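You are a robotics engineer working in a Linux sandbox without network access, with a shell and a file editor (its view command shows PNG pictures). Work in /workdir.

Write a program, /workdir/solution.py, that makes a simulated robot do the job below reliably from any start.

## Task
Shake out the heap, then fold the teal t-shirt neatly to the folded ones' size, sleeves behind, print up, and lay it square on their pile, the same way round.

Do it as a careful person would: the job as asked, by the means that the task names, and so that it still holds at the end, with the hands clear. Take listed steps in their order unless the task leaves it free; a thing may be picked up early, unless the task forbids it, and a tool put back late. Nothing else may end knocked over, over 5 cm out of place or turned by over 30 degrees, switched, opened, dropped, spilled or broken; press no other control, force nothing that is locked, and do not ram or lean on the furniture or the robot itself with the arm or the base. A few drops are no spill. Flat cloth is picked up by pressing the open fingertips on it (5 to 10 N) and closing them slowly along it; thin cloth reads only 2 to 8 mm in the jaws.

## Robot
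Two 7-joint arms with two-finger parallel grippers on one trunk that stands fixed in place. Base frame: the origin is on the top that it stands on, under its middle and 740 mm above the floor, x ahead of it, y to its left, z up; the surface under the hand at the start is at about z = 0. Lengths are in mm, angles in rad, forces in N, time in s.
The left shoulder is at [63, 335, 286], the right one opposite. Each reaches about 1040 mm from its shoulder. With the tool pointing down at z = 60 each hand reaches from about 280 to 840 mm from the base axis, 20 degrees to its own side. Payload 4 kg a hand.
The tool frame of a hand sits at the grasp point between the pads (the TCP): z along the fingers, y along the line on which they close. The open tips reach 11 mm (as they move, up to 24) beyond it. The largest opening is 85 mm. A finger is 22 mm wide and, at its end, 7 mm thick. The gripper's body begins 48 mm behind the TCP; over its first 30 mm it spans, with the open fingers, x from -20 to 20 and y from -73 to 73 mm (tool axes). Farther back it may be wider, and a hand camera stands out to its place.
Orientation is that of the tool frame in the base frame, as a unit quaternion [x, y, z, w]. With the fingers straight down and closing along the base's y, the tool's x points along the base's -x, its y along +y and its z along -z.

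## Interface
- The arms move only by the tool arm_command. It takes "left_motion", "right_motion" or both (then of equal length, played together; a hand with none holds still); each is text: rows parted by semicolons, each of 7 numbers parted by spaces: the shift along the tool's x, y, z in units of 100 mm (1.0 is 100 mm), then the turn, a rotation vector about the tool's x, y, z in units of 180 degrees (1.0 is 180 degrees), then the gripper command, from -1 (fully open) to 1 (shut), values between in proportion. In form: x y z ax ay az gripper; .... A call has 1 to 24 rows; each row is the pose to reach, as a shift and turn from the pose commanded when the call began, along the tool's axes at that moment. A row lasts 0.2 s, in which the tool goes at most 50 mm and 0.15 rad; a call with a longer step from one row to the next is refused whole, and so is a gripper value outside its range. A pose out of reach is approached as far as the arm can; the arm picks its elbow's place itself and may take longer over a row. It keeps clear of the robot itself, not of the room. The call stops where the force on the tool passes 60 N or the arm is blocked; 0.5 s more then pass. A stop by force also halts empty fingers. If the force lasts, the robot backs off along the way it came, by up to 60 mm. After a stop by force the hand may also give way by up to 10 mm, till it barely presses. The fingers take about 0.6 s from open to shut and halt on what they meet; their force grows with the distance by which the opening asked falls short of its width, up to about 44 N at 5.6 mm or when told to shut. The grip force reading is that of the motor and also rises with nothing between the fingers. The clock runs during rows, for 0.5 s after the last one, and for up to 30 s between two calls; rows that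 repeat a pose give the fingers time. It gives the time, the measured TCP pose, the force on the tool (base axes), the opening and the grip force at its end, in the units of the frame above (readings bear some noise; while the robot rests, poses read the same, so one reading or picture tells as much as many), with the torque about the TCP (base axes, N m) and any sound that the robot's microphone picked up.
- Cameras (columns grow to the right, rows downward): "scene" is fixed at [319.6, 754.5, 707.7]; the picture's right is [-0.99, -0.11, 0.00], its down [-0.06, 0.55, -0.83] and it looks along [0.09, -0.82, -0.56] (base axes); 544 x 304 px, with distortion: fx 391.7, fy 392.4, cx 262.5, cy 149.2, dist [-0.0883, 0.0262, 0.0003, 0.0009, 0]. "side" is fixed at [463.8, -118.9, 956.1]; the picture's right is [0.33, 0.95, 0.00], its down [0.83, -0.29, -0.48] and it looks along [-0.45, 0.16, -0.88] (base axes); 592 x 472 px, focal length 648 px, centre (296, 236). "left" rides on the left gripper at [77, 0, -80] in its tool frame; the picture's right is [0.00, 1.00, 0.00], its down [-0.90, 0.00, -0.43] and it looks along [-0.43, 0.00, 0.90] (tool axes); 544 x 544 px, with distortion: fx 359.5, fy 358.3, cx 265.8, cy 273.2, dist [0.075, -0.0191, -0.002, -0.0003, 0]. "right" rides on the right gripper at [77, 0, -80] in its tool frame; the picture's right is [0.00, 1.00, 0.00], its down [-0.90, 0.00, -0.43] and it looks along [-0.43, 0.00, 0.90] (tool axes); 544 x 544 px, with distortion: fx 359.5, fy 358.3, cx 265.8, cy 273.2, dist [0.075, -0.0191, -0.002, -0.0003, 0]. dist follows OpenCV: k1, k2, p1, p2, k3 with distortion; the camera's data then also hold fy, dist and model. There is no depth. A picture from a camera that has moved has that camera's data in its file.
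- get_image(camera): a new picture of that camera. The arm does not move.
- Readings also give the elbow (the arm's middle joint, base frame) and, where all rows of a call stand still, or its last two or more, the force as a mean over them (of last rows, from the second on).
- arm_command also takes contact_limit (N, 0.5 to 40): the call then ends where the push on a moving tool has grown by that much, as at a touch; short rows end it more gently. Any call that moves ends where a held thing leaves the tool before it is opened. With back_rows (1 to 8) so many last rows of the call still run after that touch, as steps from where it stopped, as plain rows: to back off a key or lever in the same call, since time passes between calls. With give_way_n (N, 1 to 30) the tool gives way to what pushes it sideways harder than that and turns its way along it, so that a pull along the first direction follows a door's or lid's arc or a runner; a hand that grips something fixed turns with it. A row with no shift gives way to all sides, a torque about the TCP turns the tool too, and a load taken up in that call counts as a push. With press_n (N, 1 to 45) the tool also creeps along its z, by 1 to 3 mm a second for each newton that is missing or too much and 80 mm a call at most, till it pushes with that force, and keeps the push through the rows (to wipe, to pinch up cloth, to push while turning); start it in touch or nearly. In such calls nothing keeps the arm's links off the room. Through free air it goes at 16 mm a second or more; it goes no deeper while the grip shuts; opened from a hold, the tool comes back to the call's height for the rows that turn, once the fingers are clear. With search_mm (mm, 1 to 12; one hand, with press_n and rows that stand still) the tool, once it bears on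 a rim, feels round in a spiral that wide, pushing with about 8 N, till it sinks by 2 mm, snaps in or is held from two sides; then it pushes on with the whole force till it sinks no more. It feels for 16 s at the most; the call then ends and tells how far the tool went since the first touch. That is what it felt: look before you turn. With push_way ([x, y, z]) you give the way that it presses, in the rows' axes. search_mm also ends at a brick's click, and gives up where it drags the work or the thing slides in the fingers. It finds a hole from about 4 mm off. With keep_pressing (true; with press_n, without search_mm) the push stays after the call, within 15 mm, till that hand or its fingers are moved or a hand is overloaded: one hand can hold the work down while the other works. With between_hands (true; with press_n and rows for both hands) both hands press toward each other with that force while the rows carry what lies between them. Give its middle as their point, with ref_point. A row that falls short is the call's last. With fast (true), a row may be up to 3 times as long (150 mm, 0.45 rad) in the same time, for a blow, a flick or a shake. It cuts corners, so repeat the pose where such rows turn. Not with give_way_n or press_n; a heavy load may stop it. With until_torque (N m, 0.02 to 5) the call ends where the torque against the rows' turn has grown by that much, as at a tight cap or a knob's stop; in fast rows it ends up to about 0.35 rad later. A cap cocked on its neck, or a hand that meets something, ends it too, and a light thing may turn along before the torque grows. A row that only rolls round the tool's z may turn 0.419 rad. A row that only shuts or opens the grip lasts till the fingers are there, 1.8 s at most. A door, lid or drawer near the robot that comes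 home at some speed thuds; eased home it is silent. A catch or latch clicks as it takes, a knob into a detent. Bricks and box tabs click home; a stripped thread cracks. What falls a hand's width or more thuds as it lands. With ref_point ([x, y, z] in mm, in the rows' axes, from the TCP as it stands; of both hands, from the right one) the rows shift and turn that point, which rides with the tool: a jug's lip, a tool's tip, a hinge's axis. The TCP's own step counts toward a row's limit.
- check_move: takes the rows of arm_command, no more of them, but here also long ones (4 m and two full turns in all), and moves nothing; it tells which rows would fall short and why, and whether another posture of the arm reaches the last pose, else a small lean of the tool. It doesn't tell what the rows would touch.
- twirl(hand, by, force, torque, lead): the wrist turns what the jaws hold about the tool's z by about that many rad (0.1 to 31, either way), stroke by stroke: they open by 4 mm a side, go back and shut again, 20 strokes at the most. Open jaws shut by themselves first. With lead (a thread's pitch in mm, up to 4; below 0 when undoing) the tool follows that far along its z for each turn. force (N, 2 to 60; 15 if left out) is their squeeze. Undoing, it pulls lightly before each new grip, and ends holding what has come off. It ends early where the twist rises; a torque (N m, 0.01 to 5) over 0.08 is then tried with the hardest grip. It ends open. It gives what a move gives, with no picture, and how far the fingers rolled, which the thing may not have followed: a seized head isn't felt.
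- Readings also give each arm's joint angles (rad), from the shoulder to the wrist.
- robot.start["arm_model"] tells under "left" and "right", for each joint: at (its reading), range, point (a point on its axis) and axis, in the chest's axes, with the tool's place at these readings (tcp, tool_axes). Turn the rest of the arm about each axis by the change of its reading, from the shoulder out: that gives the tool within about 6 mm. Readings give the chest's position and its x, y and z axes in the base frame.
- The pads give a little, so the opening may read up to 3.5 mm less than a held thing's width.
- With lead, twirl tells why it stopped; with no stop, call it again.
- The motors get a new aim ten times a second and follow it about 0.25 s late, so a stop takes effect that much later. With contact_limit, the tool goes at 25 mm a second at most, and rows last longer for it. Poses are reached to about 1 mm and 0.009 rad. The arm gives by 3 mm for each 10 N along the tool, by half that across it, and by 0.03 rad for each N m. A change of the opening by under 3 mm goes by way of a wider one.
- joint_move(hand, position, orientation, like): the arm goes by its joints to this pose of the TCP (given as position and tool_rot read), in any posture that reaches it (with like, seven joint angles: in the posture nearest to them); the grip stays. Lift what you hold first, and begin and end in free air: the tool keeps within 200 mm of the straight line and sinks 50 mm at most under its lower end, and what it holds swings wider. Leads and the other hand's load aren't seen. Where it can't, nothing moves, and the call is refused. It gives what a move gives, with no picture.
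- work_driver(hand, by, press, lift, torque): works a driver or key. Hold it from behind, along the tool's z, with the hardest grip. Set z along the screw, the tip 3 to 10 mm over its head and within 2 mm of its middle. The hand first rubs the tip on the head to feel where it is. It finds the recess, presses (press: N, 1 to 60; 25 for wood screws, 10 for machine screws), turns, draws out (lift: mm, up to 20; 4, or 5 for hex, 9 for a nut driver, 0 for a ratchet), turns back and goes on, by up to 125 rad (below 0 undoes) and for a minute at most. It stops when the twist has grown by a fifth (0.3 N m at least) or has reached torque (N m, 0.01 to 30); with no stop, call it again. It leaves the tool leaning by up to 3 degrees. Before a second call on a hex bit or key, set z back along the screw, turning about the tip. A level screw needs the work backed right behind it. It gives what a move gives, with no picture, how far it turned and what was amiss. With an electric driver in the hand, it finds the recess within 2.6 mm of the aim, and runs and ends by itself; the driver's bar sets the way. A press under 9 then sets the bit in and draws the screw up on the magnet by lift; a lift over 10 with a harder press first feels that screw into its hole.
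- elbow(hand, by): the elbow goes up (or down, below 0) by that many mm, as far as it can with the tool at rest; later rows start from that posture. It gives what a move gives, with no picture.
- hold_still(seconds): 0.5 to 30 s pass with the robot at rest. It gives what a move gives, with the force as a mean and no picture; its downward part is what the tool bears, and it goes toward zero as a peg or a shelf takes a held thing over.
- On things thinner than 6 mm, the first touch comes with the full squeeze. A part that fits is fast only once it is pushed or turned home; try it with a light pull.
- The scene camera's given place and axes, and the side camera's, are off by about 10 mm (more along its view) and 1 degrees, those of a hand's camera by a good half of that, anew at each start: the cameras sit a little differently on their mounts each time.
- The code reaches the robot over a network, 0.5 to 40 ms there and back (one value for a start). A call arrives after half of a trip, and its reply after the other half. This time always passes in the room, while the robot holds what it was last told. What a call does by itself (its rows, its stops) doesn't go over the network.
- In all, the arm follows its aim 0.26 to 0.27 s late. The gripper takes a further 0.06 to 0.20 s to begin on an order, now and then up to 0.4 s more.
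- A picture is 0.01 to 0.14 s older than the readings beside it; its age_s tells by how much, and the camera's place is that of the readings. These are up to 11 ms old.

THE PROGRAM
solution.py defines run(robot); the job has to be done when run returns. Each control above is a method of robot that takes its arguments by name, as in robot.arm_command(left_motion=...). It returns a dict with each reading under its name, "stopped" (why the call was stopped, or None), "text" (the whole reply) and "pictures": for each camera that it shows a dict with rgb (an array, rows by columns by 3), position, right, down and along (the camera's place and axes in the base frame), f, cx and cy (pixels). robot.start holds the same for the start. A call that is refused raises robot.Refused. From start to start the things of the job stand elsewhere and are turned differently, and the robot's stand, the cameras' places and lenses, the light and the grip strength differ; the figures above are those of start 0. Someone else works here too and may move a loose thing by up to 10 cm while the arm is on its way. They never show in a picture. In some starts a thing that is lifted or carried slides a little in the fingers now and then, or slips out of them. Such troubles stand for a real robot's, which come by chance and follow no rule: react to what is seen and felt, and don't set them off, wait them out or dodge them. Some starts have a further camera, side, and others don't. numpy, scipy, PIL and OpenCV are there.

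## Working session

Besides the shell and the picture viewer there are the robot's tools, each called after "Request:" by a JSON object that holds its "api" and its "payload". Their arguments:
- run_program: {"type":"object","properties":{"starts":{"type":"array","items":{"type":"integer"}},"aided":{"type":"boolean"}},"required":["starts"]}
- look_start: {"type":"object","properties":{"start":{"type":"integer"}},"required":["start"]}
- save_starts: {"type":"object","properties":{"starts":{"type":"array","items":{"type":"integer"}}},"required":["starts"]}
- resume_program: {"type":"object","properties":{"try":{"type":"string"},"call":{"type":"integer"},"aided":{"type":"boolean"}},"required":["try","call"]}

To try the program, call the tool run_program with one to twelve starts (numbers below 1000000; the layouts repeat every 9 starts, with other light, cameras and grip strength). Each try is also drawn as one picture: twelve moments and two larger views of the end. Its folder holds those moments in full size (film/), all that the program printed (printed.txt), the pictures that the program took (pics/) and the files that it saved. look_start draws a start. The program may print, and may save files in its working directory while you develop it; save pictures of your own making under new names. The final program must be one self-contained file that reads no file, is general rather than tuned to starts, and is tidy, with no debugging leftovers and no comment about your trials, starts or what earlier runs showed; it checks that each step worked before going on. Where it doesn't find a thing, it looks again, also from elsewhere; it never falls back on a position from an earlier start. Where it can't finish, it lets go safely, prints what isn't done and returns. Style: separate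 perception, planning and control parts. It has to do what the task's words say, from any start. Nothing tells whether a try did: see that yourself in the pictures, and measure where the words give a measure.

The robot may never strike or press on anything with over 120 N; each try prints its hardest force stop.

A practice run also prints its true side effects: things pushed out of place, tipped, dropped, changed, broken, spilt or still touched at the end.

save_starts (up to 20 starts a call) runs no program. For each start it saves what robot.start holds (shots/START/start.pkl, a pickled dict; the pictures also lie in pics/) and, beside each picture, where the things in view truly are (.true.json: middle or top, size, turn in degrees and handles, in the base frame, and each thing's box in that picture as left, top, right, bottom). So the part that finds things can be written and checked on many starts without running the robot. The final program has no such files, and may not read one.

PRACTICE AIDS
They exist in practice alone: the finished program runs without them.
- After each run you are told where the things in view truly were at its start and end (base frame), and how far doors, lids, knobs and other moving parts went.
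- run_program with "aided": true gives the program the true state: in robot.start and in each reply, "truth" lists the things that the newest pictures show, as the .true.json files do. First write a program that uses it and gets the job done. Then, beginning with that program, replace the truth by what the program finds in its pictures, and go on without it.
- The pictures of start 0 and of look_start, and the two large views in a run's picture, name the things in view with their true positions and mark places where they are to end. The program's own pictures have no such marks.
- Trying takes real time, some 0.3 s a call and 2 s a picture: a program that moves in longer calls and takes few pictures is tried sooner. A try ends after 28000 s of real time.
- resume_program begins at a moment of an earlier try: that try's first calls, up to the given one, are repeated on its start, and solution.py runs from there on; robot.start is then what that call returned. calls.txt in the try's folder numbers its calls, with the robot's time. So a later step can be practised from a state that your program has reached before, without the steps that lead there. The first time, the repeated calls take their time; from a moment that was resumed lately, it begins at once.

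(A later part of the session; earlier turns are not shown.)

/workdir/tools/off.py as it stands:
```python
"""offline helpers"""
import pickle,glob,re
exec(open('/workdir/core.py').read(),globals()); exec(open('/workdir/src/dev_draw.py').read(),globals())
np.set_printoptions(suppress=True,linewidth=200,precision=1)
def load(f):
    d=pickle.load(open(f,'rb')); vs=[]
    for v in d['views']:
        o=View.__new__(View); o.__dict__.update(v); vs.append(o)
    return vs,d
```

```bash
cd /workdir && cat src/f_task.py; cat src/dev.py; cat tools/build.sh
```

```text
# ------------------------------------------------------------------ the job

ROUNDS = 40
SPREADS_PER_TOSS = 7
LOOKOUTS = ((230, 420), (330, 580), (480, 450), (410, 120), (330, -20))
VIEW_LIMITS = ((260, 40), (490, 560))


class Job:
    def __init__(self, robot):
        self.hands = Hands(robot)
        self.mount = np.zeros(6)
        self.pile = self.pile_top = None
        self.last_ends = []
        self.spreads = 0
        self.hem_holds = 0

    # ---- looking

    def picture_from(self, target):
        self.hands.go({"right": PARKED, "left": target})
        self.hands.mend_posture("right")
        return self.hands.picture()

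    def view(self, point, height):
        return View(self.picture_from(camera_over(point, height)), self.mount)

    def calibrate_camera(self):
        """Finds the flower on the pile and measures the camera's mount and the pile's height by it."""
        self.hands.take_posture("left", pose((330, 430), 400))
        self.hands.take_posture("right", PARKED)
        for point in LOOKOUTS:
            first = self.picture_from(camera_over(point, 560))
            pixel = flower_pixel(View(first))
            if pixel is None:
                continue
            flower = View(first).on_plane(pixel, 40)
            found = calibrate([first, *map(self.picture_from, round_trip(flower))])
            if found:
                self.mount, self.pile_top = found[0], found[1][2]
                return self.locate_pile(flower)
        raise Trouble("the pile was not found")

    def locate_pile(self, near):
        for point in (near + (70, 0), *LOOKOUTS):
            pile = find_pile(self.view(point, 500), self.pile_top)
            if pile:
                self.pile = pile
                return
        raise Trouble("the pile was not found")

    def look(self, z=3, point=WORK_MIDDLE, height=590):
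        """The shirt's outline at height z; looks from further places until all of it has been seen."""
        views = [self.view(point, height)]
        if point is WORK_MIDDLE:
            self.hands.mend_posture("left")
        for elsewhere in LOOKOUTS:
            outline, unseen = find_shirt(views, z)
            if outline and len(unseen) < 4:
                return outline
            with contextlib.suppress(Trouble):
                views.append(self.view(np.clip(unseen.mean(0), *VIEW_LIMITS) if outline else elsewhere, 560))
        outline, _ = find_shirt(views, z)
        if outline is None:
            raise Trouble("the teal shirt was not found")
        return outline

    def look_at_pile(self):
        return self.look(self.pile_top + PILE_PADDING + 18, self.pile.point(60), 500)

    # ---- handling

    def best_plan(self, choices):
        plans = [plan for plan in map(self.hands.plan, choices) if plan]
        return min(plans, key=lambda plan: plan[0])[1] if plans else None

    def first_plan(self, alternatives, what):
        routes = next(filter(None, map(self.best_plan, alternatives)), None)
        if routes is None:
            raise Trouble(what + " is out of reach")
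        return routes

    def pick(self, routes, step=45):
        self.hands.pinch(routes)
        self.hands.carry(legs(routes, 2), step)

    def transfer(self, routes, step=45):
        """Pinches, carries as far as the routes keep the jaws shut, lets go and leaves."""
        end = 2 + np.count_nonzero(routes["left"][2:, 6] == 0)
        self.pick(legs(routes, 0, end), step)
        self.hands.leave(legs(routes, end))

    @staticmethod
    def insist(step):
        """Does a step that begins with a look and a pinch; after a miss it pinches further in."""
        for deeper in (0, 4, 9):
            try:
                return step(deeper)
            except Missed:
                continue
        raise Trouble("the cloth could not be pinched")

    def let_go(self):
        """Sets down whatever is still held and draws the hands back."""
        hands = self.hands
        holding = [hand for hand in HANDS if hands.holding([hand])]
        if any(hands.position(hand)[2] > 180 for hand in holding):
            routes = self.best_plan([set_down_options({hand: hands.pose(hand) for hand in HANDS}, holding)])
            if routes:
                hands.travel(routes)
        hands.open(HANDS)
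        for hand in HANDS:
            if hands.position(hand)[2] < 150:
                hands.travel({hand: [backed_off(hands.pose(hand), 70)]})
        self.last_ends = []

    # ---- shaking out

    def toss(self, outline, deeper):
        """Lifts the shirt by one corner, shakes it and draws it out in a line."""
        grips = lone_grips(outline, deeper, self.pile_top if over_pile(outline.centre, self.pile) else 0)
        self.pick(self.first_plan(([toss_options(grip)] for grip in grips), "the shirt"))
        self.hands.shake(["left"], 45 * UP)
        self.hands.carry(self.first_plan([[trail_options()]], "the table"))
        self.hands.release(["left"])
        self.last_ends, self.spreads = [], 0

    def spread(self, routes, on_hem):
        """Lifts the shirt with both hands, stretches and shakes it and draws it out on the table."""
        self.pick(routes)
        if self.hands.reading["right_elbow"][1] < ELBOW_LAST_Y:
            self.hands.mend_posture("right")
        self.hands.stretch(WIDEST_HOLD)
        self.hands.shake(HANDS, 25 * UP)
        held = {hand: self.hands.pose(hand) for hand in HANDS}
        nearest, hanging = (160, CUT_LENGTH) if on_hem else (190, 320)
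        lay = self.first_plan(([lay_options(held, x, hanging)] for x in range(nearest, 400, 30)), "the table")
        self.hands.carry(legs(lay, 0, 1), 35)
        self.hands.carry(legs(lay, 1, -3), 40)
        self.last_ends = [self.hands.position(hand)[:2] for hand in HANDS]
        self.hem_holds = self.hem_holds + 1 if on_hem else 0
        self.hands.open(HANDS, BRUSH_OPENING)
        self.hands.move(legs(lay, -3), 12)
        self.hands.retreat(HANDS)

    def shake_out(self, deeper):
        """Gives the shirt's outline and frame if it lies ready for folding; otherwise works on it once."""
        outline = self.look()
        if over_pile(outline.centre, self.pile):
            outline = self.look_at_pile()
        outline.corners = [corner for corner in outline.corners if not over_pile(corner.point, self.pile)]
        hem = find_hem(outline)
        frame = body_frame(outline, hem)
        if frame and lies_ready(outline, frame):
            self.spreads = 0
            return outline, frame
        if frame and self.hem_holds == 1:
            self.last_ends = []
        self.spreads += not deeper
        if outline.span > 320 and self.spreads <= SPREADS_PER_TOSS:
            for on_hem, ways in opening_holds(outline, hem, self.last_ends, deeper):
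                routes = self.best_plan(map(lift_options, ways))
                if routes:
                    return self.spread(routes, on_hem)
        return self.toss(outline, deeper)

    # ---- folding

    def fold_side(self, outline, frame, side, creases):
        def step(deeper):
            choices = side_fold_choices(self.look() if deeper else outline, frame, side, creases, deeper)
            self.transfer(self.first_plan(choices, "the side edge"))

        self.insist(step)
        folded = self.look(7)
        if np.abs(side_profile(folded, frame, side) - np.mean(creases)).max() > 28:
            raise Trouble("a side did not stay folded in")
        return folded

    def fold_sides(self, outline, frame):
        width = self.pile.width - 4
        outline = self.fold_side(outline, frame, -1, [width / 2 + 2] * 2)
        return self.fold_side(outline, frame, 1, width - side_profile(outline, frame, -1)[[1, -3]])

    def fold_in_half(self, outline, frame):
        def step(deeper):
            seen = self.look(7) if deeper else outline
            strip = neat_box(seen, frame.angle, CUT_LENGTH, self.pile.width - 4)
            if strip is None:
                raise Trouble("the sides are not folded in straight")
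            choices = half_fold_choices(seen, strip, self.pile.length + 4, deeper)
            self.transfer(self.first_plan(choices, "the shoulder edge"))

        self.insist(step)

    # ---- stacking

    def tow(self, outline, package, deeper):
        pile, top = self.pile, self.pile_top + PILE_PADDING
        routes = self.first_plan(tow_choices(outline, package, pile, top, deeper), "the pile")
        _, aside = package.local(fingertips(routes["left"][1])[:2])
        self.pick(legs(routes, 0, -2), 25)
        self.hands.leave({"right": routes["right"][-2:]})
        home = self.first_plan([[home_options(self.hands.pose("left"), aside, pile, top)]], "the pile's end")
        self.hands.carry(legs(home, 0, 1), 12)
        self.hands.leave(legs(home, 1))

    def lies_home(self, outline, package):
        """Whether the shirt that the camera looks at lies square on the pile and covers it."""
        pile = self.pile
        if distance(package.centre, pile.centre) > 22 or abs(wrap(package.angle - pile.angle)) > 9:
            return False
        return bare_share(View(self.hands.picture(), self.mount), pile, self.pile_top, outline.mask) < 0.15

    def stack(self):
        """Tows the folded shirt onto the pile, until it is seen to lie there square and neat."""
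        self.locate_pile(self.pile.centre)
        outline = self.look(15)
        for deeper in (0, 4, 9, 9, 9):
            package = find_package(outline, self.pile)
            if package is None:
                raise Trouble("the shirt is not folded neatly")
            if self.lies_home(outline, package):
                return
            short, aside = self.pile.local(package.centre)
            if short < 40 and abs(aside) < 100:
                break
            try:
                self.tow(outline, package, deeper)
            except Trouble:
                self.let_go()
            arrived = distance(self.hands.position("left")[:2], self.pile.centre) < 220
            outline = self.look_at_pile() if arrived else self.look(15)
        raise Trouble("the shirt does not lie square on the pile")

    def do(self):
        """Whenever a step goes wrong, the shirt is shaken out and folded anew."""
        self.calibrate_camera()
        reason = "the shirt could not be spread out"
        for _ in range(ROUNDS):
            try:
                flat = self.insist(self.shake_out)
                if flat:
                    outline, frame = flat
                    self.fold_in_half(self.fold_sides(outline, frame), frame)
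                    return self.stack()
            except Trouble as trouble:
                reason = trouble
                self.let_go()
        raise Trouble(reason)


def run(robot):
    job = Job(robot)
    try:
        job.do()
    except Trouble as trouble:
        job.let_go()
        print("Not done: the teal t-shirt does not lie folded on the pile;", trouble)
# ---- development hooks
_D={'n':0,'truth':None,'last':None,'things':{},'views':None,'frame':None}
def _save():
    if _D['last']:
        views,o,L,truth,marks,text,z=_D['last']
        cv2.imwrite('s%02d.jpg'%_D['n'],draw_state(views,o,L,truth,marks,text,z)[...,::-1],[cv2.IMWRITE_JPEG_QUALITY,92])
def _picture(self):
    r=self.robot.get_image(camera='left')
    for t in r.get('truth') or []:
        if t['name'].startswith('teal'): _D['truth']=t
        else:
            old=_D['things'].get(t['name'])
            if old and distance(old['centre'],t['centre'])>4: log('MOVED',t['name'],old['centre'],t['centre'])
            _D['things'][t['name']]=t
    return r['pictures']['left']
Hands.picture=_picture
_find_shirt=find_shirt
def find_shirt(views,z): _D['views']=list(views); return _find_shirt(views,z)
_look=Job.look
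def look(self,z=3,point=WORK_MIDDLE,height=590):
    o=_look(self,z,point,height); _D['n']+=1; L=find_hem(o) if not _D['frame'] or z==3 else None; t=_D['truth']; r=self.hands.reading
    text='%d t%.0f cov %.2f %s fl %.0f'%(_D['n'],r['clock'],o.cover,'hem %.0f'%hem_misfit(o,L) if L else '',o.flower_area)
    _D['last']=[_D['views'],o,L,t,[],text,z]; _save()
    _pk.dump(dict(views=[v.__dict__ for v in _D['views']],truth=t,z=z,mount=self.mount,pile_top=self.pile_top,last_ends=self.last_ends,pile=dict(self.pile.__dict__),things=_D['things'],frame=_D['frame'] and _D['frame'].__dict__),open('s%02d.pkl'%_D['n'],'wb'))
    log('LOOK',text,'v',len(_D['views']),'top',t and t['top_z'])
    if _D['frame'] and z<10: log('   profile',*[side_profile(o,_D['frame'],s).round().astype(int) for s in (-1,1)])
    return o
Job.look=look
_ready=lies_ready
def lies_ready(o,f):
    ok=_ready(o,f); _D['frame']=f if ok else None
    if ok: log('FLAT',f.centre,f.angle,f.width)
    return ok
_pinch=Hands.pinch
def pinch(self,routes,*a,**k):
    if _D['last']:
        _D['last'][4]+=[(v[1],(255,0,255) if h=='left' else (255,160,0)) for h,v in routes.items()]; _save()
    return _pinch(self,routes,*a,**k)
Hands.pinch=pinch
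_play=Hands.play
def play(self,paths,**o):
    r0=self.reading; t0=r0['clock']; s=_play(self,paths,**o); r=self.reading
    _pk.dump(dict(paths=paths,o=o,stop=s,t=(t0,r['clock']),q=[{h:x[h+'_joint angles'] for h in HANDS} for x in (r0,r)]),open('plays.pkl','ab'))
    x=' | '.join(l for l in extras(r).split(' | ') if l and 'hardest press' not in l and 'changed by as much' not in l)
    if 'press_n' in o: log(' pinch %.0fs'%(r['clock']-t0),*[(h[0],self.pose(h)[:6].round().astype(int).tolist(),self.width(h),r[h+'_grip_force']) for h in paths])
    if x or s and 'changed by as much' not in s: log('  play',list(o),s,'|',x[:200])
    if r['right_elbow'][1]<-335: log('  ELBOW',r['right_elbow'],self.pose('right'))
    return s
Hands.play=play
_open=Hands.open
def _opn(self,hands,*a): log('  open',*[(h[0],self.pose(h)[:6].round().astype(int).tolist(),self.width(h)) for h in hands]); _open(self,hands,*a)
Hands.open=_opn
_tp=Hands.take_posture
def tp(self,h,t):
    e=self.reading[h+'_elbow']; ok=_tp(self,h,t); log('  posture',h,e,self.reading[h+'_elbow'],self.reading['stopped'] or '','' if ok else 'REFUSED'); return ok
Hands.take_posture=tp
_stretch=Hands.stretch
def stretch(self,*a):
    d=distance(self.position('left'),self.position('right')); log('  hang',[(self.width(h),self.reading[h+'_grip_force']) for h in HANDS]); _stretch(self,*a)
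    log('  stretch %.0f -> %.0f'%(d,distance(self.position('left'),self.position('right'))),[self.width(h) for h in HANDS])
Hands.stretch=stretch
_can=Hands.can_follow
def can(self,routes):
    cm=self.robot.check_move
    class R:
        Refused=self.robot.Refused
        def check_move(_,**k):
            try: r=cm(**k)
            except R.Refused as e: log('  CHECK refused',e); raise
            if 'fall short' in r['text']: log('  CHECK',extras(r)[:330])
            return r
    rb=self.robot; self.robot=R()
    try: return _can(self,routes)
    finally: self.robot=rb
Hands.can_follow=can
_spread=Job.spread
def spread(self,routes,on_hem): log(' SPREAD','hem' if on_hem else ''); return _spread(self,routes,on_hem)
Job.spread=spread
def _tinit(self,*a): log('TROUBLE',*a); Exception.__init__(self,*a)
Trouble.__init__=_tinit
_fit_box=fit_box
def fit_box(*a):
    b=_fit_box(*a); log('  box',b.centre,b.angle,b.length,b.width); return b
_neat=neat_box
def neat_box(o,*a):
    b=_neat(o,*a); x=_fit_box(o.mask,a[0])
    log('  neat',bool(b),'fill %.2f stray %.0f'%(o.cover*CUT_AREA/x.length/x.width,np.abs(x.local(o.points)[:,1]).max()-x.width/2),'flower',x.local(o.flower)+[FLOWER_FROM_NECK-x.length/2,0] if o.flower is not None else None,'off',_D['job'].pile.local(x.centre),wrap(x.angle-_D['job'].pile.angle)); return b
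_bare=bare_share
def bare_share(*a):
    b=_bare(*a); log('  bare %.2f'%b); return b
_shake_out=Job.shake_out
class _Cap(Exception): pass
CAP=800
def shake_out(self,d):
    if self.hands.reading['clock']>CAP: raise _Cap()
    _D['frame']=None
    return _shake_out(self,d)
Job.shake_out=shake_out
_locate=Job.locate_pile
def locate(self,n): _locate(self,n); log('PILE',self.pile.centre,self.pile.angle,self.pile.length,self.pile.width,self.pile_top,self.mount*[1,1,1,57,57,57])
Job.locate_pile=locate
_init=Job.__init__
def init(self,robot): _D['job']=self; _init(self,robot)
Job.__init__=init
_run=run
def run(robot):
    try: _run(robot)
    except _Cap: log('CAPPED')
    except Exception:
        import traceback; log('CRASH',traceback.format_exc())
    j=_D['job']; log('END',j.hands.reading['clock'],_D['truth'])
#!/bin/bash
# build.sh [dev|final] [extra file]
cd /workdir
cat src/a_head.py src/b_see.py src/b_shirt.py src/c_arms.py src/d_plan.py src/e_control.py src/f_task.py > core.py
if [ "$1" = final ]; then cp core.py solution.py; else cat core.py src/dev_log.py src/dev_draw.py src/dev.py $2 > solution.py; fi
python3 -c "exec(open('solution.py').read())"
```

```bash
cd /workdir && ls runs | tail -30; for s in 55 57 58 62; do echo "=== $s"; grep -E "LOOK|FLAT|SPREAD|stretch|TROUBLE|neat|END|CAPPED" runs/042_*${s}*/log.txt | cut -c1-170; done
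```

```text
034_start43
034_start44
034_start45
034_start46
034_start47
034_start48
034_start49
034_start50
034_start51
034_start52
034_start53
035_start52
036_start52
037_start51
038_start51
039_start51
040_start51
041_start51
042_start54
042_start55
042_start56
042_start57
042_start58
042_start59
042_start60
042_start61
042_start62
042_start63
042_start64
042_start65
=== 55
  40 LOOK 1 t31 cov 0.20  fl 0 v 2 top None
 218 LOOK 2 t59 cov 0.37  fl 0 v 1 top None
 220  SPREAD 
 398   stretch 383 -> 435 [3.4, 2.4]
 564 LOOK 3 t95 cov 0.67  fl 0 v 1 top None
 565  SPREAD 
 708   stretch 286 -> 324 [4.0, 2.0]
 789 LOOK 4 t134 cov 0.76 hem -292 fl 0 v 1 top None
 790  SPREAD 
 899   stretch 283 -> 309 [2.1, 3.2]
1003 LOOK 5 t172 cov 0.85 hem -239 fl 3520 v 1 top None
1003  SPREAD 
1155   stretch 376 -> 459 [4.1, 3.0]
1264 LOOK 6 t217 cov 0.66 hem -289 fl 112 v 1 top None
1266  SPREAD hem
1343   stretch 265 -> 282 [3.0, 3.6]
1438 LOOK 7 t253 cov 0.91 hem -354 fl 0 v 1 top None
1438 FLAT [630.0, 113.5] -174.5 312.1
1519 LOOK 8 t278 cov 0.68  fl 0 v 1 top None
1612 LOOK 9 t298 cov 0.49  fl 0 v 1 top None
1612   neat True fill 0.98 stray 3 flower None off [126.5, -466.0] 171.9
1806 LOOK 10 t336 cov 0.28  fl 3604 v 1 top None
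1806   neat True fill 0.95 stray 7 flower [6.1, 5.9] off [105.5, -468.3] -8.1
2052 LOOK 11 t382 cov 0.28  fl 3392 v 1 top None
2053   neat False fill 0.96 stray 8 flower [3.9, 3.8] off [-3.9, 2.5] 0.9
2053   neat False fill 0.94 stray 6 flower [22.9, -17.2] off [-3.9, 5.9] -91.8
2053 TROUBLE the shirt is not folded neatly
2062 LOOK 12 t394 cov 0.32  fl 4252 v 2 top None
2065 LOOK 13 t396 cov 0.28  fl 3408 v 1 top None
2279 LOOK 14 t430 cov 0.31  fl 3840 v 1 top None
2452 LOOK 15 t461 cov 0.33  fl 0 v 1 top None
2453  SPREAD 
2558   stretch 318 -> 451 [4.0, 3.3]
2628 LOOK 16 t505 cov 0.59  fl 2708 v 1 top None
2629  SPREAD 
2687   stretch 277 -> 347 [3.3, 2.2]
2750 LOOK 17 t543 cov 0.74 hem -283 fl 0 v 1 top None
2751  SPREAD hem
2801   stretch 261 -> 281 [2.3, 3.3]
2863 LOOK 18 t580 cov 0.82 hem -316 fl 0 v 1 top None
2863  SPREAD hem
2915   stretch 274 -> 298 [3.0, 2.7]
2975 LOOK 19 t613 cov 0.83 hem -322 fl 0 v 1 top None
2975  SPREAD 
3088   stretch 293 -> 381 [3.8, 3.4]
3164 LOOK 20 t657 cov 0.80 hem -307 fl 972 v 1 top None
3167  SPREAD 
3228   stretch 271 -> 300 [3.6, 2.7]
3300 LOOK 21 t690 cov 0.85 hem -303 fl 3188 v 1 top None
3301  SPREAD 
3389   stretch 392 -> 440 [3.9, 3.2]
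3581 LOOK 22 t737 cov 0.67 hem -311 fl 72 v 1 top None
3684 LOOK 23 t766 cov 0.30  fl 0 v 1 top None
3686  SPREAD 
3812   stretch 350 -> 384 [4.0, 6.0]
3910 CAPPED
3910 END 806.4 None
=== 57
  35 LOOK 1 t29 cov 0.19  fl 0 v 1 top None
 249 LOOK 2 t67 cov 0.30  fl 0 v 1 top None
 250  SPREAD 
 420   stretch 365 -> 428 [2.6, 3.6]
 512 LOOK 3 t109 cov 0.71  fl 3652 v 1 top None
 513  SPREAD 
 597   stretch 305 -> 356 [1.7, 2.5]
 695 LOOK 4 t146 cov 0.74 hem -263 fl 0 v 1 top None
 695  SPREAD hem
 762   stretch 270 -> 286 [2.9, 2.6]
 852 LOOK 5 t182 cov 0.76 hem -288 fl 0 v 1 top None
 853  SPREAD hem
 984   stretch 263 -> 284 [3.4, 2.8]
1062 LOOK 6 t221 cov 0.80 hem -295 fl 0 v 1 top None
1063  SPREAD 
1227   stretch 296 -> 423 [2.4, 3.6]
1334 LOOK 7 t274 cov 0.68 hem -314 fl 0 v 1 top None
1336  SPREAD 
1480   stretch 255 -> 277 [3.5, 2.9]
1590 LOOK 8 t316 cov 0.77 hem -354 fl 0 v 1 top None
1590  SPREAD hem
1658   stretch 273 -> 291 [2.7, 3.5]
1742 LOOK 9 t350 cov 0.93 hem -380 fl 3736 v 1 top None
1744 TROUBLE a hand did not get to the cloth
1747 LOOK 10 t355 cov 0.93 hem -383 fl 3732 v 1 top None
1845 LOOK 11 t379 cov 0.48  fl 0 v 1 top None
1846  SPREAD 
1924   stretch 420 -> 492 [2.0, 2.9]
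1982 LOOK 12 t416 cov 0.63  fl 3112 v 1 top None
1982  SPREAD 
2034   stretch 265 -> 313 [3.4, 2.1]
2097 LOOK 13 t454 cov 0.83 hem -289 fl 0 v 1 top None
2098  SPREAD 
2198   stretch 363 -> 392 [3.0, 3.9]
2285 LOOK 14 t496 cov 0.76 hem -312 fl 0 v 1 top None
2287  SPREAD 
2385   stretch 300 -> 354 [3.0, 2.4]
2450 LOOK 15 t546 cov 0.88 hem -308 fl 3764 v 1 top None
2451  SPREAD hem
2506   stretch 217 -> 232 [1.9, 2.2]
2575 LOOK 16 t585 cov 0.79 hem -270 fl 0 v 1 top None
2576  SPREAD hem
2615   stretch 213 -> 235 [2.5, 2.5]
2666 LOOK 17 t618 cov 0.82 hem -303 fl 0 v 1 top None
2666 FLAT [613.4, 107.0] -179.7 279.0
2761 LOOK 18 t647 cov 0.67  fl 0 v 1 top None
2874 LOOK 19 t675 cov 0.48  fl 0 v 1 top None
2874   neat True fill 0.98 stray 6 flower None off [96.5, -487.7] 156.1
3021 LOOK 20 t709 cov 0.24  fl 3216 v 1 top None
3021   neat True fill 0.97 stray 3 flower [16.8, -2.7] off [99.0, -489.3] -16.2
3610 LOOK 21 t772 cov 0.26  fl 3112 v 1 top None
3610   neat True fill 0.94 stray 7 flower [-13.3, -8.8] off [16.5, 5.0] 3.3
3612 END 772.5 None
=== 58
  38 LOOK 1 t29 cov 0.20  fl 0 v 1 top None
 210 LOOK 2 t58 cov 0.30  fl 340 v 1 top None
 211  SPREAD 
 428   stretch 360 -> 417 [4.5, 4.3]
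 539 LOOK 3 t100 cov 0.54  fl 3492 v 1 top None
 539  SPREAD 
 733   stretch 311 -> 339 [3.5, 4.2]
 878 LOOK 4 t142 cov 0.83 hem -312 fl 0 v 1 top None
 878  SPREAD hem
1008   stretch 264 -> 282 [3.7, 2.9]
1092 LOOK 5 t183 cov 0.87 hem -301 fl 0 v 1 top None
1093  SPREAD hem
1269   stretch 259 -> 283 [3.9, 4.4]
1347 LOOK 6 t232 cov 0.88 hem -325 fl 0 v 1 top None
1348  SPREAD 
1595 TROUBLE the cloth slipped out of the jaws
1640 LOOK 7 t272 cov 0.27  fl 0 v 1 top None
1641  SPREAD 
1844   stretch 298 -> 386 [2.8, 6.9]
1940 LOOK 8 t316 cov 0.39  fl 0 v 1 top None
1941  SPREAD 
2068   stretch 294 -> 350 [4.8, 2.4]
2134 LOOK 9 t360 cov 0.74 hem -308 fl 1608 v 1 top None
2272 LOOK 10 t393 cov 0.37  fl 0 v 1 top None
2273  SPREAD 
2418   stretch 384 -> 463 [2.9, 1.7]
2515 LOOK 11 t437 cov 0.54  fl 0 v 1 top None
2516  SPREAD 
2685   stretch 305 -> 410 [4.4, 4.3]
2758 LOOK 12 t491 cov 0.68 hem -300 fl 0 v 1 top None
2760  SPREAD hem
2888   stretch 272 -> 299 [3.4, 4.1]
2991 LOOK 13 t534 cov 0.91 hem -386 fl 0 v 1 top None
2991 FLAT [624.0, 103.7] 179.8 311.7
3092 LOOK 14 t562 cov 0.69  fl 0 v 1 top None
3200 LOOK 15 t591 cov 0.46  fl 0 v 1 top None
3200   neat True fill 0.99 stray 4 flower None off [146.9, -469.2] 160.2
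3359 LOOK 16 t624 cov 0.25  fl 3632 v 1 top None
3359   neat True fill 0.97 stray 1 flower [8.7, 6.2] off [126.8, -466.6] -23.4
3696 LOOK 17 t664 cov 0.24  fl 3512 v 1 top None
3696   neat True fill 0.99 stray 12 flower [4.8, 1.0] off [2.8, -1.4] 2.7
3697 END 664.0 None
=== 62
  39 LOOK 1 t31 cov 0.20  fl 0 v 1 top None
 205 LOOK 2 t58 cov 0.32  fl 0 v 1 top None
 206  SPREAD 
 404   stretch 383 -> 436 [4.5, 5.4]
 519 LOOK 3 t99 cov 0.57  fl 2840 v 1 top None
 520  SPREAD 
 647   stretch 306 -> 349 [2.9, 2.5]
 746 LOOK 4 t142 cov 0.80 hem -324 fl 0 v 1 top None
 747  SPREAD hem
 865   stretch 261 -> 287 [2.7, 2.7]
 971 LOOK 5 t186 cov 0.85 hem -321 fl 0 v 1 top None
 971 FLAT [615.2, 110.2] -178.6 309.8
1063 LOOK 6 t207 cov 0.65  fl 0 v 1 top None
1195 LOOK 7 t232 cov 0.47  fl 0 v 1 top None
1195   neat True fill 0.95 stray 3 flower None off [172.6, -477.1] 168.0
1420 LOOK 8 t270 cov 0.23  fl 3424 v 1 top None
1420   neat True fill 0.94 stray 4 flower [23.7, 4.9] off [138.3, -476.1] -8.7
1773 LOOK 9 t316 cov 0.25  fl 3076 v 1 top None
1773   neat True fill 0.95 stray 5 flower [-1.6, 8.5] off [-1.1, -2.3] 1.2
1774 END 316.0 None
```

```bash
cd /workdir && cat tools/ends.py tools/mont.py; cat src/dev_draw.py
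```

```text
"""ends.py RUN: strip, package and final looks"""
import sys
exec(open('/workdir/tools/zoom.py').read())
rows=[]
for p in sys.argv[1:]:
    for r in sorted(glob.glob('/workdir/runs/'+p+'*')):
        for f in sorted(glob.glob(r+'/s*.pkl')):
            d=pickle.load(open(f,'rb'))
            if d['z']<30: continue
            vs,d=load(f); o,_=find_shirt(vs,d['z']); t=d['truth']; pile=Box(*[d['pile'][k] for k in ('centre','angle','length','width')])
            m=[(q,(255,0,0)) for q in t['own_corners'][:2]]+[(q,(0,0,255)) for q in t['own_corners'][2:]] if t else []
            if d['z']>30: m+=[(pile.point(a*pile.length/2,b*pile.width/2),(255,255,255)) for a in (1,-1) for b in (1,-1)]
            rows.append(zoom(f,o.centre,(320,280),d['z'],1.6,m,f[23:-4]+(' top %d'%t['top_z'] if t else '')))
grid([rows[i:i+4] for i in range(0,len(rows),4)])
import sys
from PIL import Image, ImageDraw
def mont(files,out,cols,w=None,labels=None):
    ims=[Image.open(f).convert('RGB') if isinstance(f,str) else Image.fromarray(f) for f in files]
    if w: ims=[i.resize((w,int(i.height*w/i.width)),Image.LANCZOS) for i in ims]
    W=max(i.width for i in ims);H=max(i.height for i in ims)
    rows=(len(ims)+cols-1)//cols
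    M=Image.new('RGB',(W*cols,H*rows))
    for k,i in enumerate(ims):
        d=ImageDraw.Draw(i)
        lab=labels[k] if labels else (files[k][-28:] if isinstance(files[k],str) else str(k))
        d.rectangle((0,0,6*len(lab)+4,11),fill=(0,0,0)); d.text((2,0),lab,fill=(255,255,0))
        M.paste(i,((k%cols)*W,(k//cols)*H))
    M.save(out)
if __name__=='__main__':
    mont(sys.argv[4:],sys.argv[1],int(sys.argv[2]),int(sys.argv[3]) or None)
def draw_state(views,outline,layout=None,truth=None,marks=(),text='',z=3):
    img=np.zeros(MAP_POINTS.shape[:2]+(3,),np.uint8); seen=np.zeros(img.shape[:2],bool)
    for v in views:
        c,s=v.top_view(z); img[s&~seen]=c[s&~seen]; seen|=s
    px=lambda p: tuple(int(round(t)) for t in ((np.array(p[:2])-MAP_ORIGIN)/CELL)[::-1])
    if layout is not None:
        cv2.line(img,px(layout.point(0,layout.width/2)),px(layout.point(0,-layout.width/2)),(255,255,255),1)
    if outline is not None:
        for c in outline.corners:
            if c.angle<125: cv2.circle(img,px(c.point),2,(0,255,0),-1)
    if truth:
        for p,col in zip(truth['own_corners']+[truth['neck']],[(255,0,0)]*2+[(0,0,255)]*2+[(255,255,0)]): cv2.drawMarker(img,px(p),col,cv2.MARKER_TILTED_CROSS,8,2)
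    for p,col in marks: cv2.circle(img,px(p),9,col,2)
    img=np.ascontiguousarray(img[50:420,110:580][::-1,::-1])
    for i,t in enumerate(text.split('\n')):
        cv2.putText(img,t,(3,355-16*i),0,.5,(0,0,0),3); cv2.putText(img,t,(3,355-16*i),0,.5,(255,255,255),1)
    return img
```

```bash
cd /workdir && cat tools/zoom.py; for r in runs/034_* runs/042_*; do echo "== $r"; grep -B1 -E "FLAT" $r/log.txt | grep -E "LOOK|FLAT|box" | tr '\n' ' ' | cut -c1-400; echo;  grep -E "neat|TROUBLE" $r/log.txt | cut -c1-120; done | head -190
```

```text
"""zoom(file, centre, size_mm, z, px): ortho crop (x up, y left) of a saved look"""
exec(open('/workdir/tools/off.py').read(),globals())
def zoom(f,centre,size=(300,260),z=15,scale=1.0,marks=(),text=''):
    vs,d=load(f); v=vs[0]
    h,w=int(size[0]*scale),int(size[1]*scale)
    g=np.stack(np.meshgrid(centre[0]+size[0]/2-np.arange(h)/scale,centre[1]+size[1]/2-np.arange(w)/scale,indexing='ij'),-1)
    img=cv2.remap(v.rgb,v.pixels(g,z).astype(np.float32),None,cv2.INTER_CUBIC)
    img=np.clip(img.astype(np.float32)*150/np.percentile(img[...,1],80),0,255).astype(np.uint8)
    px=lambda p:(int((centre[1]+size[1]/2-p[1])*scale),int((centre[0]+size[0]/2-p[0])*scale))
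    for p,c in marks: cv2.drawMarker(img,px(p),c,cv2.MARKER_CROSS,8,1)
    for i,t in enumerate(text.split('\n')): cv2.putText(img,t,(2,12+13*i),0,.4,(255,255,255),1)
    return img
def grid(rows,out='/workdir/view/a.png'):
    W=max(sum(i.shape[1] for i in r) for r in rows)
    cv2.imwrite(out,np.vstack([np.pad(np.hstack(r),((0,0),(0,W-sum(i.shape[1] for i in r)),(0,0))) for r in rows])[...,::-1])
== runs/034_start42
 926   box [490.2, 109.2] -177.4 252.3 313.8  926 FLAT [616.2, 115.0] -177.4 313.8 

1176   neat True fill 0.98 stray 4 flower None off [130.2, -485.0] 164.2
1372   neat True fill 0.98 stray 3 flower [13.2, 5.2] off [117.4, -488.2] -17.7
1732   neat True fill 0.98 stray 4 flower [13.2, 8.4] off [3.3, -2.0] -0.3
== runs/034_start43
1685   box [494.2, 108.7] -180.4 236.0 316.5 1685 FLAT [612.2, 107.8] -178.4 316.5 

1987   neat True fill 0.99 stray 0 flower None off [192.5, -447.6] 171.3
2154   neat True fill 0.95 stray 2 flower [7.5, 5.3] off [187.0, -445.6] -7.6
2522   neat True fill 0.96 stray 8 flower [6.7, 6.3] off [1.8, 6.0] 1.3
== runs/034_start44
1453   box [497.0, 103.9] -176.5 245.9 313.3 1453 FLAT [619.7, 111.3] -178.7 313.3 

 491 TROUBLE the cloth slipped out of the jaws
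1723   neat True fill 0.98 stray 1 flower None off [168.0, -477.6] 169.3
1913   neat True fill 0.97 stray 2 flower [9.6, -0.8] off [159.8, -479.3] -10.2
2331   neat True fill 0.96 stray 7 flower [-0.6, -6.1] off [3.7, 6.1] 1.5
== runs/034_start45
2500   box [513.1, 104.1] -180.1 240.3 309.6 2500 FLAT [633.2, 103.8] -178.2 309.6 

1291 TROUBLE the cloth slipped out of the jaws
2764   neat True fill 0.99 stray 1 flower None off [84.2, -490.1] 158.6
2905   neat True fill 0.93 stray 2 flower [5.7, 4.3] off [52.0, -492.5] -22.8
3301   neat True fill 0.96 stray 4 flower [0.5, 0.0] off [-1.3, -8.3] -5.2
== runs/034_start46
2164   box [501.6, 110.6] 178.9 235.9 315.4 2165 FLAT [619.6, 108.2] 179.6 315.4 

 486 TROUBLE the cloth slipped out of the jaws
2493   neat True fill 0.98 stray 1 flower None off [128.2, -453.5] 168.8
2643   neat True fill 0.90 stray 5 flower [-2.7, -25.1] off [101.0, -444.7] -12.1
2940   neat True fill 0.89 stray 8 flower [-1.8, -29.8] off [-0.1, -4.4] -9.2
2940 TROUBLE the shirt does not lie square on the pile
== runs/034_start47

2995 TROUBLE a hand did not get to the cloth
3126 TROUBLE a pinch caught no cloth
== runs/034_start48
 972   box [488.9, 104.7] -178.7 241.8 319.2  972 FLAT [609.8, 107.5] -179.0 319.2 

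1272   neat True fill 0.99 stray 3 flower None off [108.5, -498.7] 157.6
1454   neat True fill 0.96 stray 1 flower [10.5, 3.9] off [99.1, -497.2] -25.1
1872   neat True fill 0.96 stray 2 flower [2.4, 7.4] off [3.1, 6.7] 2.6
== runs/034_start49
1140   box [494.4, 107.3] -177.4 235.6 317.4 1140 FLAT [612.0, 112.6] -177.2 317.4 

1423   neat True fill 0.98 stray 2 flower None off [133.0, -478.5] 165.1
1550   neat True fill 0.94 stray 0 flower [7.4, 1.3] off [126.5, -477.5] -16.5
1920   neat True fill 0.99 stray 10 flower [8.5, -0.6] off [11.9, -4.9] -2.7
== runs/034_start50

 982 TROUBLE the arms found no way
 989 TROUBLE the arms found no way
 994 TROUBLE the arms found no way
 999 TROUBLE the arms found no way
1004 TROUBLE the arms found no way
1008 TROUBLE the arms found no way
1013 TROUBLE the arms found no way
1017 TROUBLE the arms found no way
1023 TROUBLE the arms found no way
1028 TROUBLE the arms found no way
1033 TROUBLE the arms found no way
1039 TROUBLE the arms found no way
1043 TROUBLE the arms found no way
1049 TROUBLE the arms found no way
1054 TROUBLE the arms found no way
1059 TROUBLE the arms found no way
1064 TROUBLE the arms found no way
1069 TROUBLE the arms found no way
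1074 TROUBLE the arms found no way
1079 TROUBLE the arms found no way
1085 TROUBLE the arms found no way
1090 TROUBLE the arms found no way
1095 TROUBLE the arms found no way
1100 TROUBLE the arms found no way
1106 TROUBLE the arms found no way
1110 TROUBLE the arms found no way
1111 TROUBLE the arms found no way
== runs/034_start51

== runs/034_start52
1663   box [493.8, 112.0] 178.4 237.7 313.5 1663 FLAT [612.6, 108.7] 178.3 313.5 

1932   neat True fill 0.97 stray 2 flower None off [176.3, -448.4] 169.1
2043 TROUBLE stopped in row 3 (left hand): the held thing left the tool; the commanded pose is now the measured one
== runs/034_start53
1043   box [510.7, 100.6] 178.7 235.7 313.5 1043 FLAT [628.5, 97.9] 178.9 313.5 

1282   neat True fill 0.98 stray 1 flower None off [185.9, -488.6] 166.0
1457   neat True fill 0.96 stray 1 flower [10.2, 6.5] off [168.7, -490.9] -13.6
1898   neat True fill 0.98 stray 8 flower [5.9, 7.2] off [4.3, -2.6] -1.2
== runs/042_start54
1055   box [498.1, 111.2] -177.7 240.3 306.0 1055 FLAT [618.1, 115.9] -177.8 306.0 

1343   neat True fill 0.99 stray 2 flower None off [72.4, -482.9] 160.4
1538   neat True fill 0.96 stray 3 flower [10.4, -2.9] off [52.5, -487.0] -16.8
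1947   neat True fill 0.98 stray 5 flower [6.6, 0.4] off [-0.8, -6.7] -3.5
== runs/042_start55
1438   box [509.9, 104.5] -175.7 240.9 312.1 1438 FLAT [630.0, 113.5] -174.5 312.1 

1612   neat True fill 0.98 stray 3 flower None off [126.5, -466.0] 171.9
1806   neat True fill 0.95 stray 7 flower [6.1, 5.9] off [105.5, -468.3] -8.1
2053   neat False fill 0.96 stray 8 flower [3.9, 3.8] off [-3.9, 2.5] 0.9
2053   neat False fill 0.94 stray 6 flower [22.9, -17.2] off [-3.9, 5.9] -91.8
2053 TROUBLE the shirt is not folded neatly
== runs/042_start56
 968   box [492.3, 108.0] 181.0 242.9 309.6  968 FLAT [613.8, 110.1] 179.7 309.6 

1200   neat True fill 0.98 stray 3 flower None off [-12.4, -478.4] 147.9
1465   neat True fill 0.96 stray 5 flower [4.8, -4.1] off [-20.4, -470.0] -29.3
1800   neat True fill 0.95 stray 5 flower [-5.8, -7.9] off [3.6, 3.6] 1.4
== runs/042_start57
2666   box [491.5, 106.3] -179.6 243.8 279.0 2666 FLAT [613.4, 107.0] -179.7 279.0 

1744 TROUBLE a hand did not get to the cloth
2874   neat True fill 0.98 stray 6 flower None off [96.5, -487.7] 156.1
3021   neat True fill 0.97 stray 3 flower [16.8, -2.7] off [99.0, -489.3] -16.2
3610   neat True fill 0.94 stray 7 flower [-13.3, -8.8] off [16.5, 5.0] 3.3
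== runs/042_start58
2991   box [502.5, 107.5] 178.2 243.1 311.7 2991 FLAT [624.0, 103.7] 179.8 311.7 

1595 TROUBLE the cloth slipped out of the jaws
3200   neat True fill 0.99 stray 4 flower None off [146.9, -469.2] 160.2
3359   neat True fill 0.97 stray 1 flower [8.7, 6.2] off [126.8, -466.6] -23.4
3696   neat True fill 0.99 stray 12 flower [4.8, 1.0] off [2.8, -1.4] 2.7
== runs/042_start59
1076   box [498.1, 103.5] -178.0 239.1 315.8 1076 FLAT [617.6, 107.6] -179.6 315.8 

1422   neat True fill 0.99 stray 4 flower None off [174.7, -470.6] 162.6
1591   neat True fill 0.96 stray 3 flower [13.2, 2.6] off [167.7, -469.3] -14.6
1938   neat True fill 0.96 stray 7 flower [3.8, 5.2] off [8.3, 13.8] 8.7
== runs/042_start60
1068   box [496.3, 113.1] 180.8 245.1 317.3 1068 FLAT [618.8, 114.9] 179.9 317.3 

1349   neat True fill 1.00 stray 3 flower None off [129.8, -468.3] 161.0
1521   neat True fill 0.94 stray 9 flower [12.2, 3.1] off [108.0, -461.1] -8.1
1863   neat True fill 0.94 stray 8 flower [5.7, 1.8] off [4.7, 6.3] 2.3
== runs/042_start61
1491   box [498.5, 116.3] -179.4 238.7 313.4 1491 FLAT [617.8, 117.5] -179.6 313.4 

 613 TROUBLE a pinch caught no cloth
1762   neat True fill 0.99 stray 5 flower None off [194.9, -431.4] 167.9
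1880   neat True fill 0.97 stray 4 flower [10.2, 3.6] off [189.4, -444.0] -9.5
2191   neat True fill 0.96 stray 5 flower [8.2, 4.9] off [14.8, 12.6] 3.6
== runs/042_start62
 971   box [495.5, 105.1] -177.6 239.6 309.8  971 FLAT [615.2, 110.2] -178.6 309.8 

1195   neat True fill 0.95 stray 3 flower None off [172.6, -477.1] 168.0
1420   neat True fill 0.94 stray 4 flower [23.7, 4.9] off [138.3, -476.1] -8.7
1773   neat True fill 0.95 stray 5 flower [-1.6, 8.5] off [-1.1, -2.3] 1.2
== runs/042_start63
1516   box [491.4, 104.2] 177.1 238.6 309.8 1516 FLAT [610.5, 98.1] 178.4 309.8 

1784   neat True fill 0.99 stray 2 flower None off [67.5, -485.5] 155.4
1928   neat True fill 0.96 stray 1 flower [8.8, -11.6] off [61.5, -490.1] -21.7
2214   neat True fill 0.97 stray 6 flower [7.5, -10.7] off [-3.3, -0.0] -0.4
== runs/042_start64
 954   box [492.7, 102.3] -176.0 242.2 317.1  954 FLAT [613.5, 110.8] -175.3 317.1 

1154   neat True fill 0.98 stray 5 flower None off [116.5, -469.5] 171.5
1321   neat True fill 0.97 stray 3 flower [8.2, 14.9] off [104.5, -470.9] -6.3
1803   neat True fill 0.97 stray 6 flower [7.0, 17.8] off [3.9, -2.5] -1.3
== runs/042_start65
 807   box [494.5, 108.0] -178.0 243.7 317.3  807 FLAT [616.2, 112.3] -177.8 317.3 

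1066   neat True fill 0.98 stray 2 flower None off [-6.8, -483.4] 151.0
1246   neat True fill 0.96 stray 4 flower [8.6, 5.8] off [-23.5, -485.5] -28.5
1662   neat True fill 0.96 stray 4 flower [1.6, 7.8] off [3.5, 7.5] 2.6
```

```bash
cd /workdir && python3 tools/mont.py view/a.png 5 380 runs/042_start55/s{01..23}.jpg
```

```text
(no output)
```

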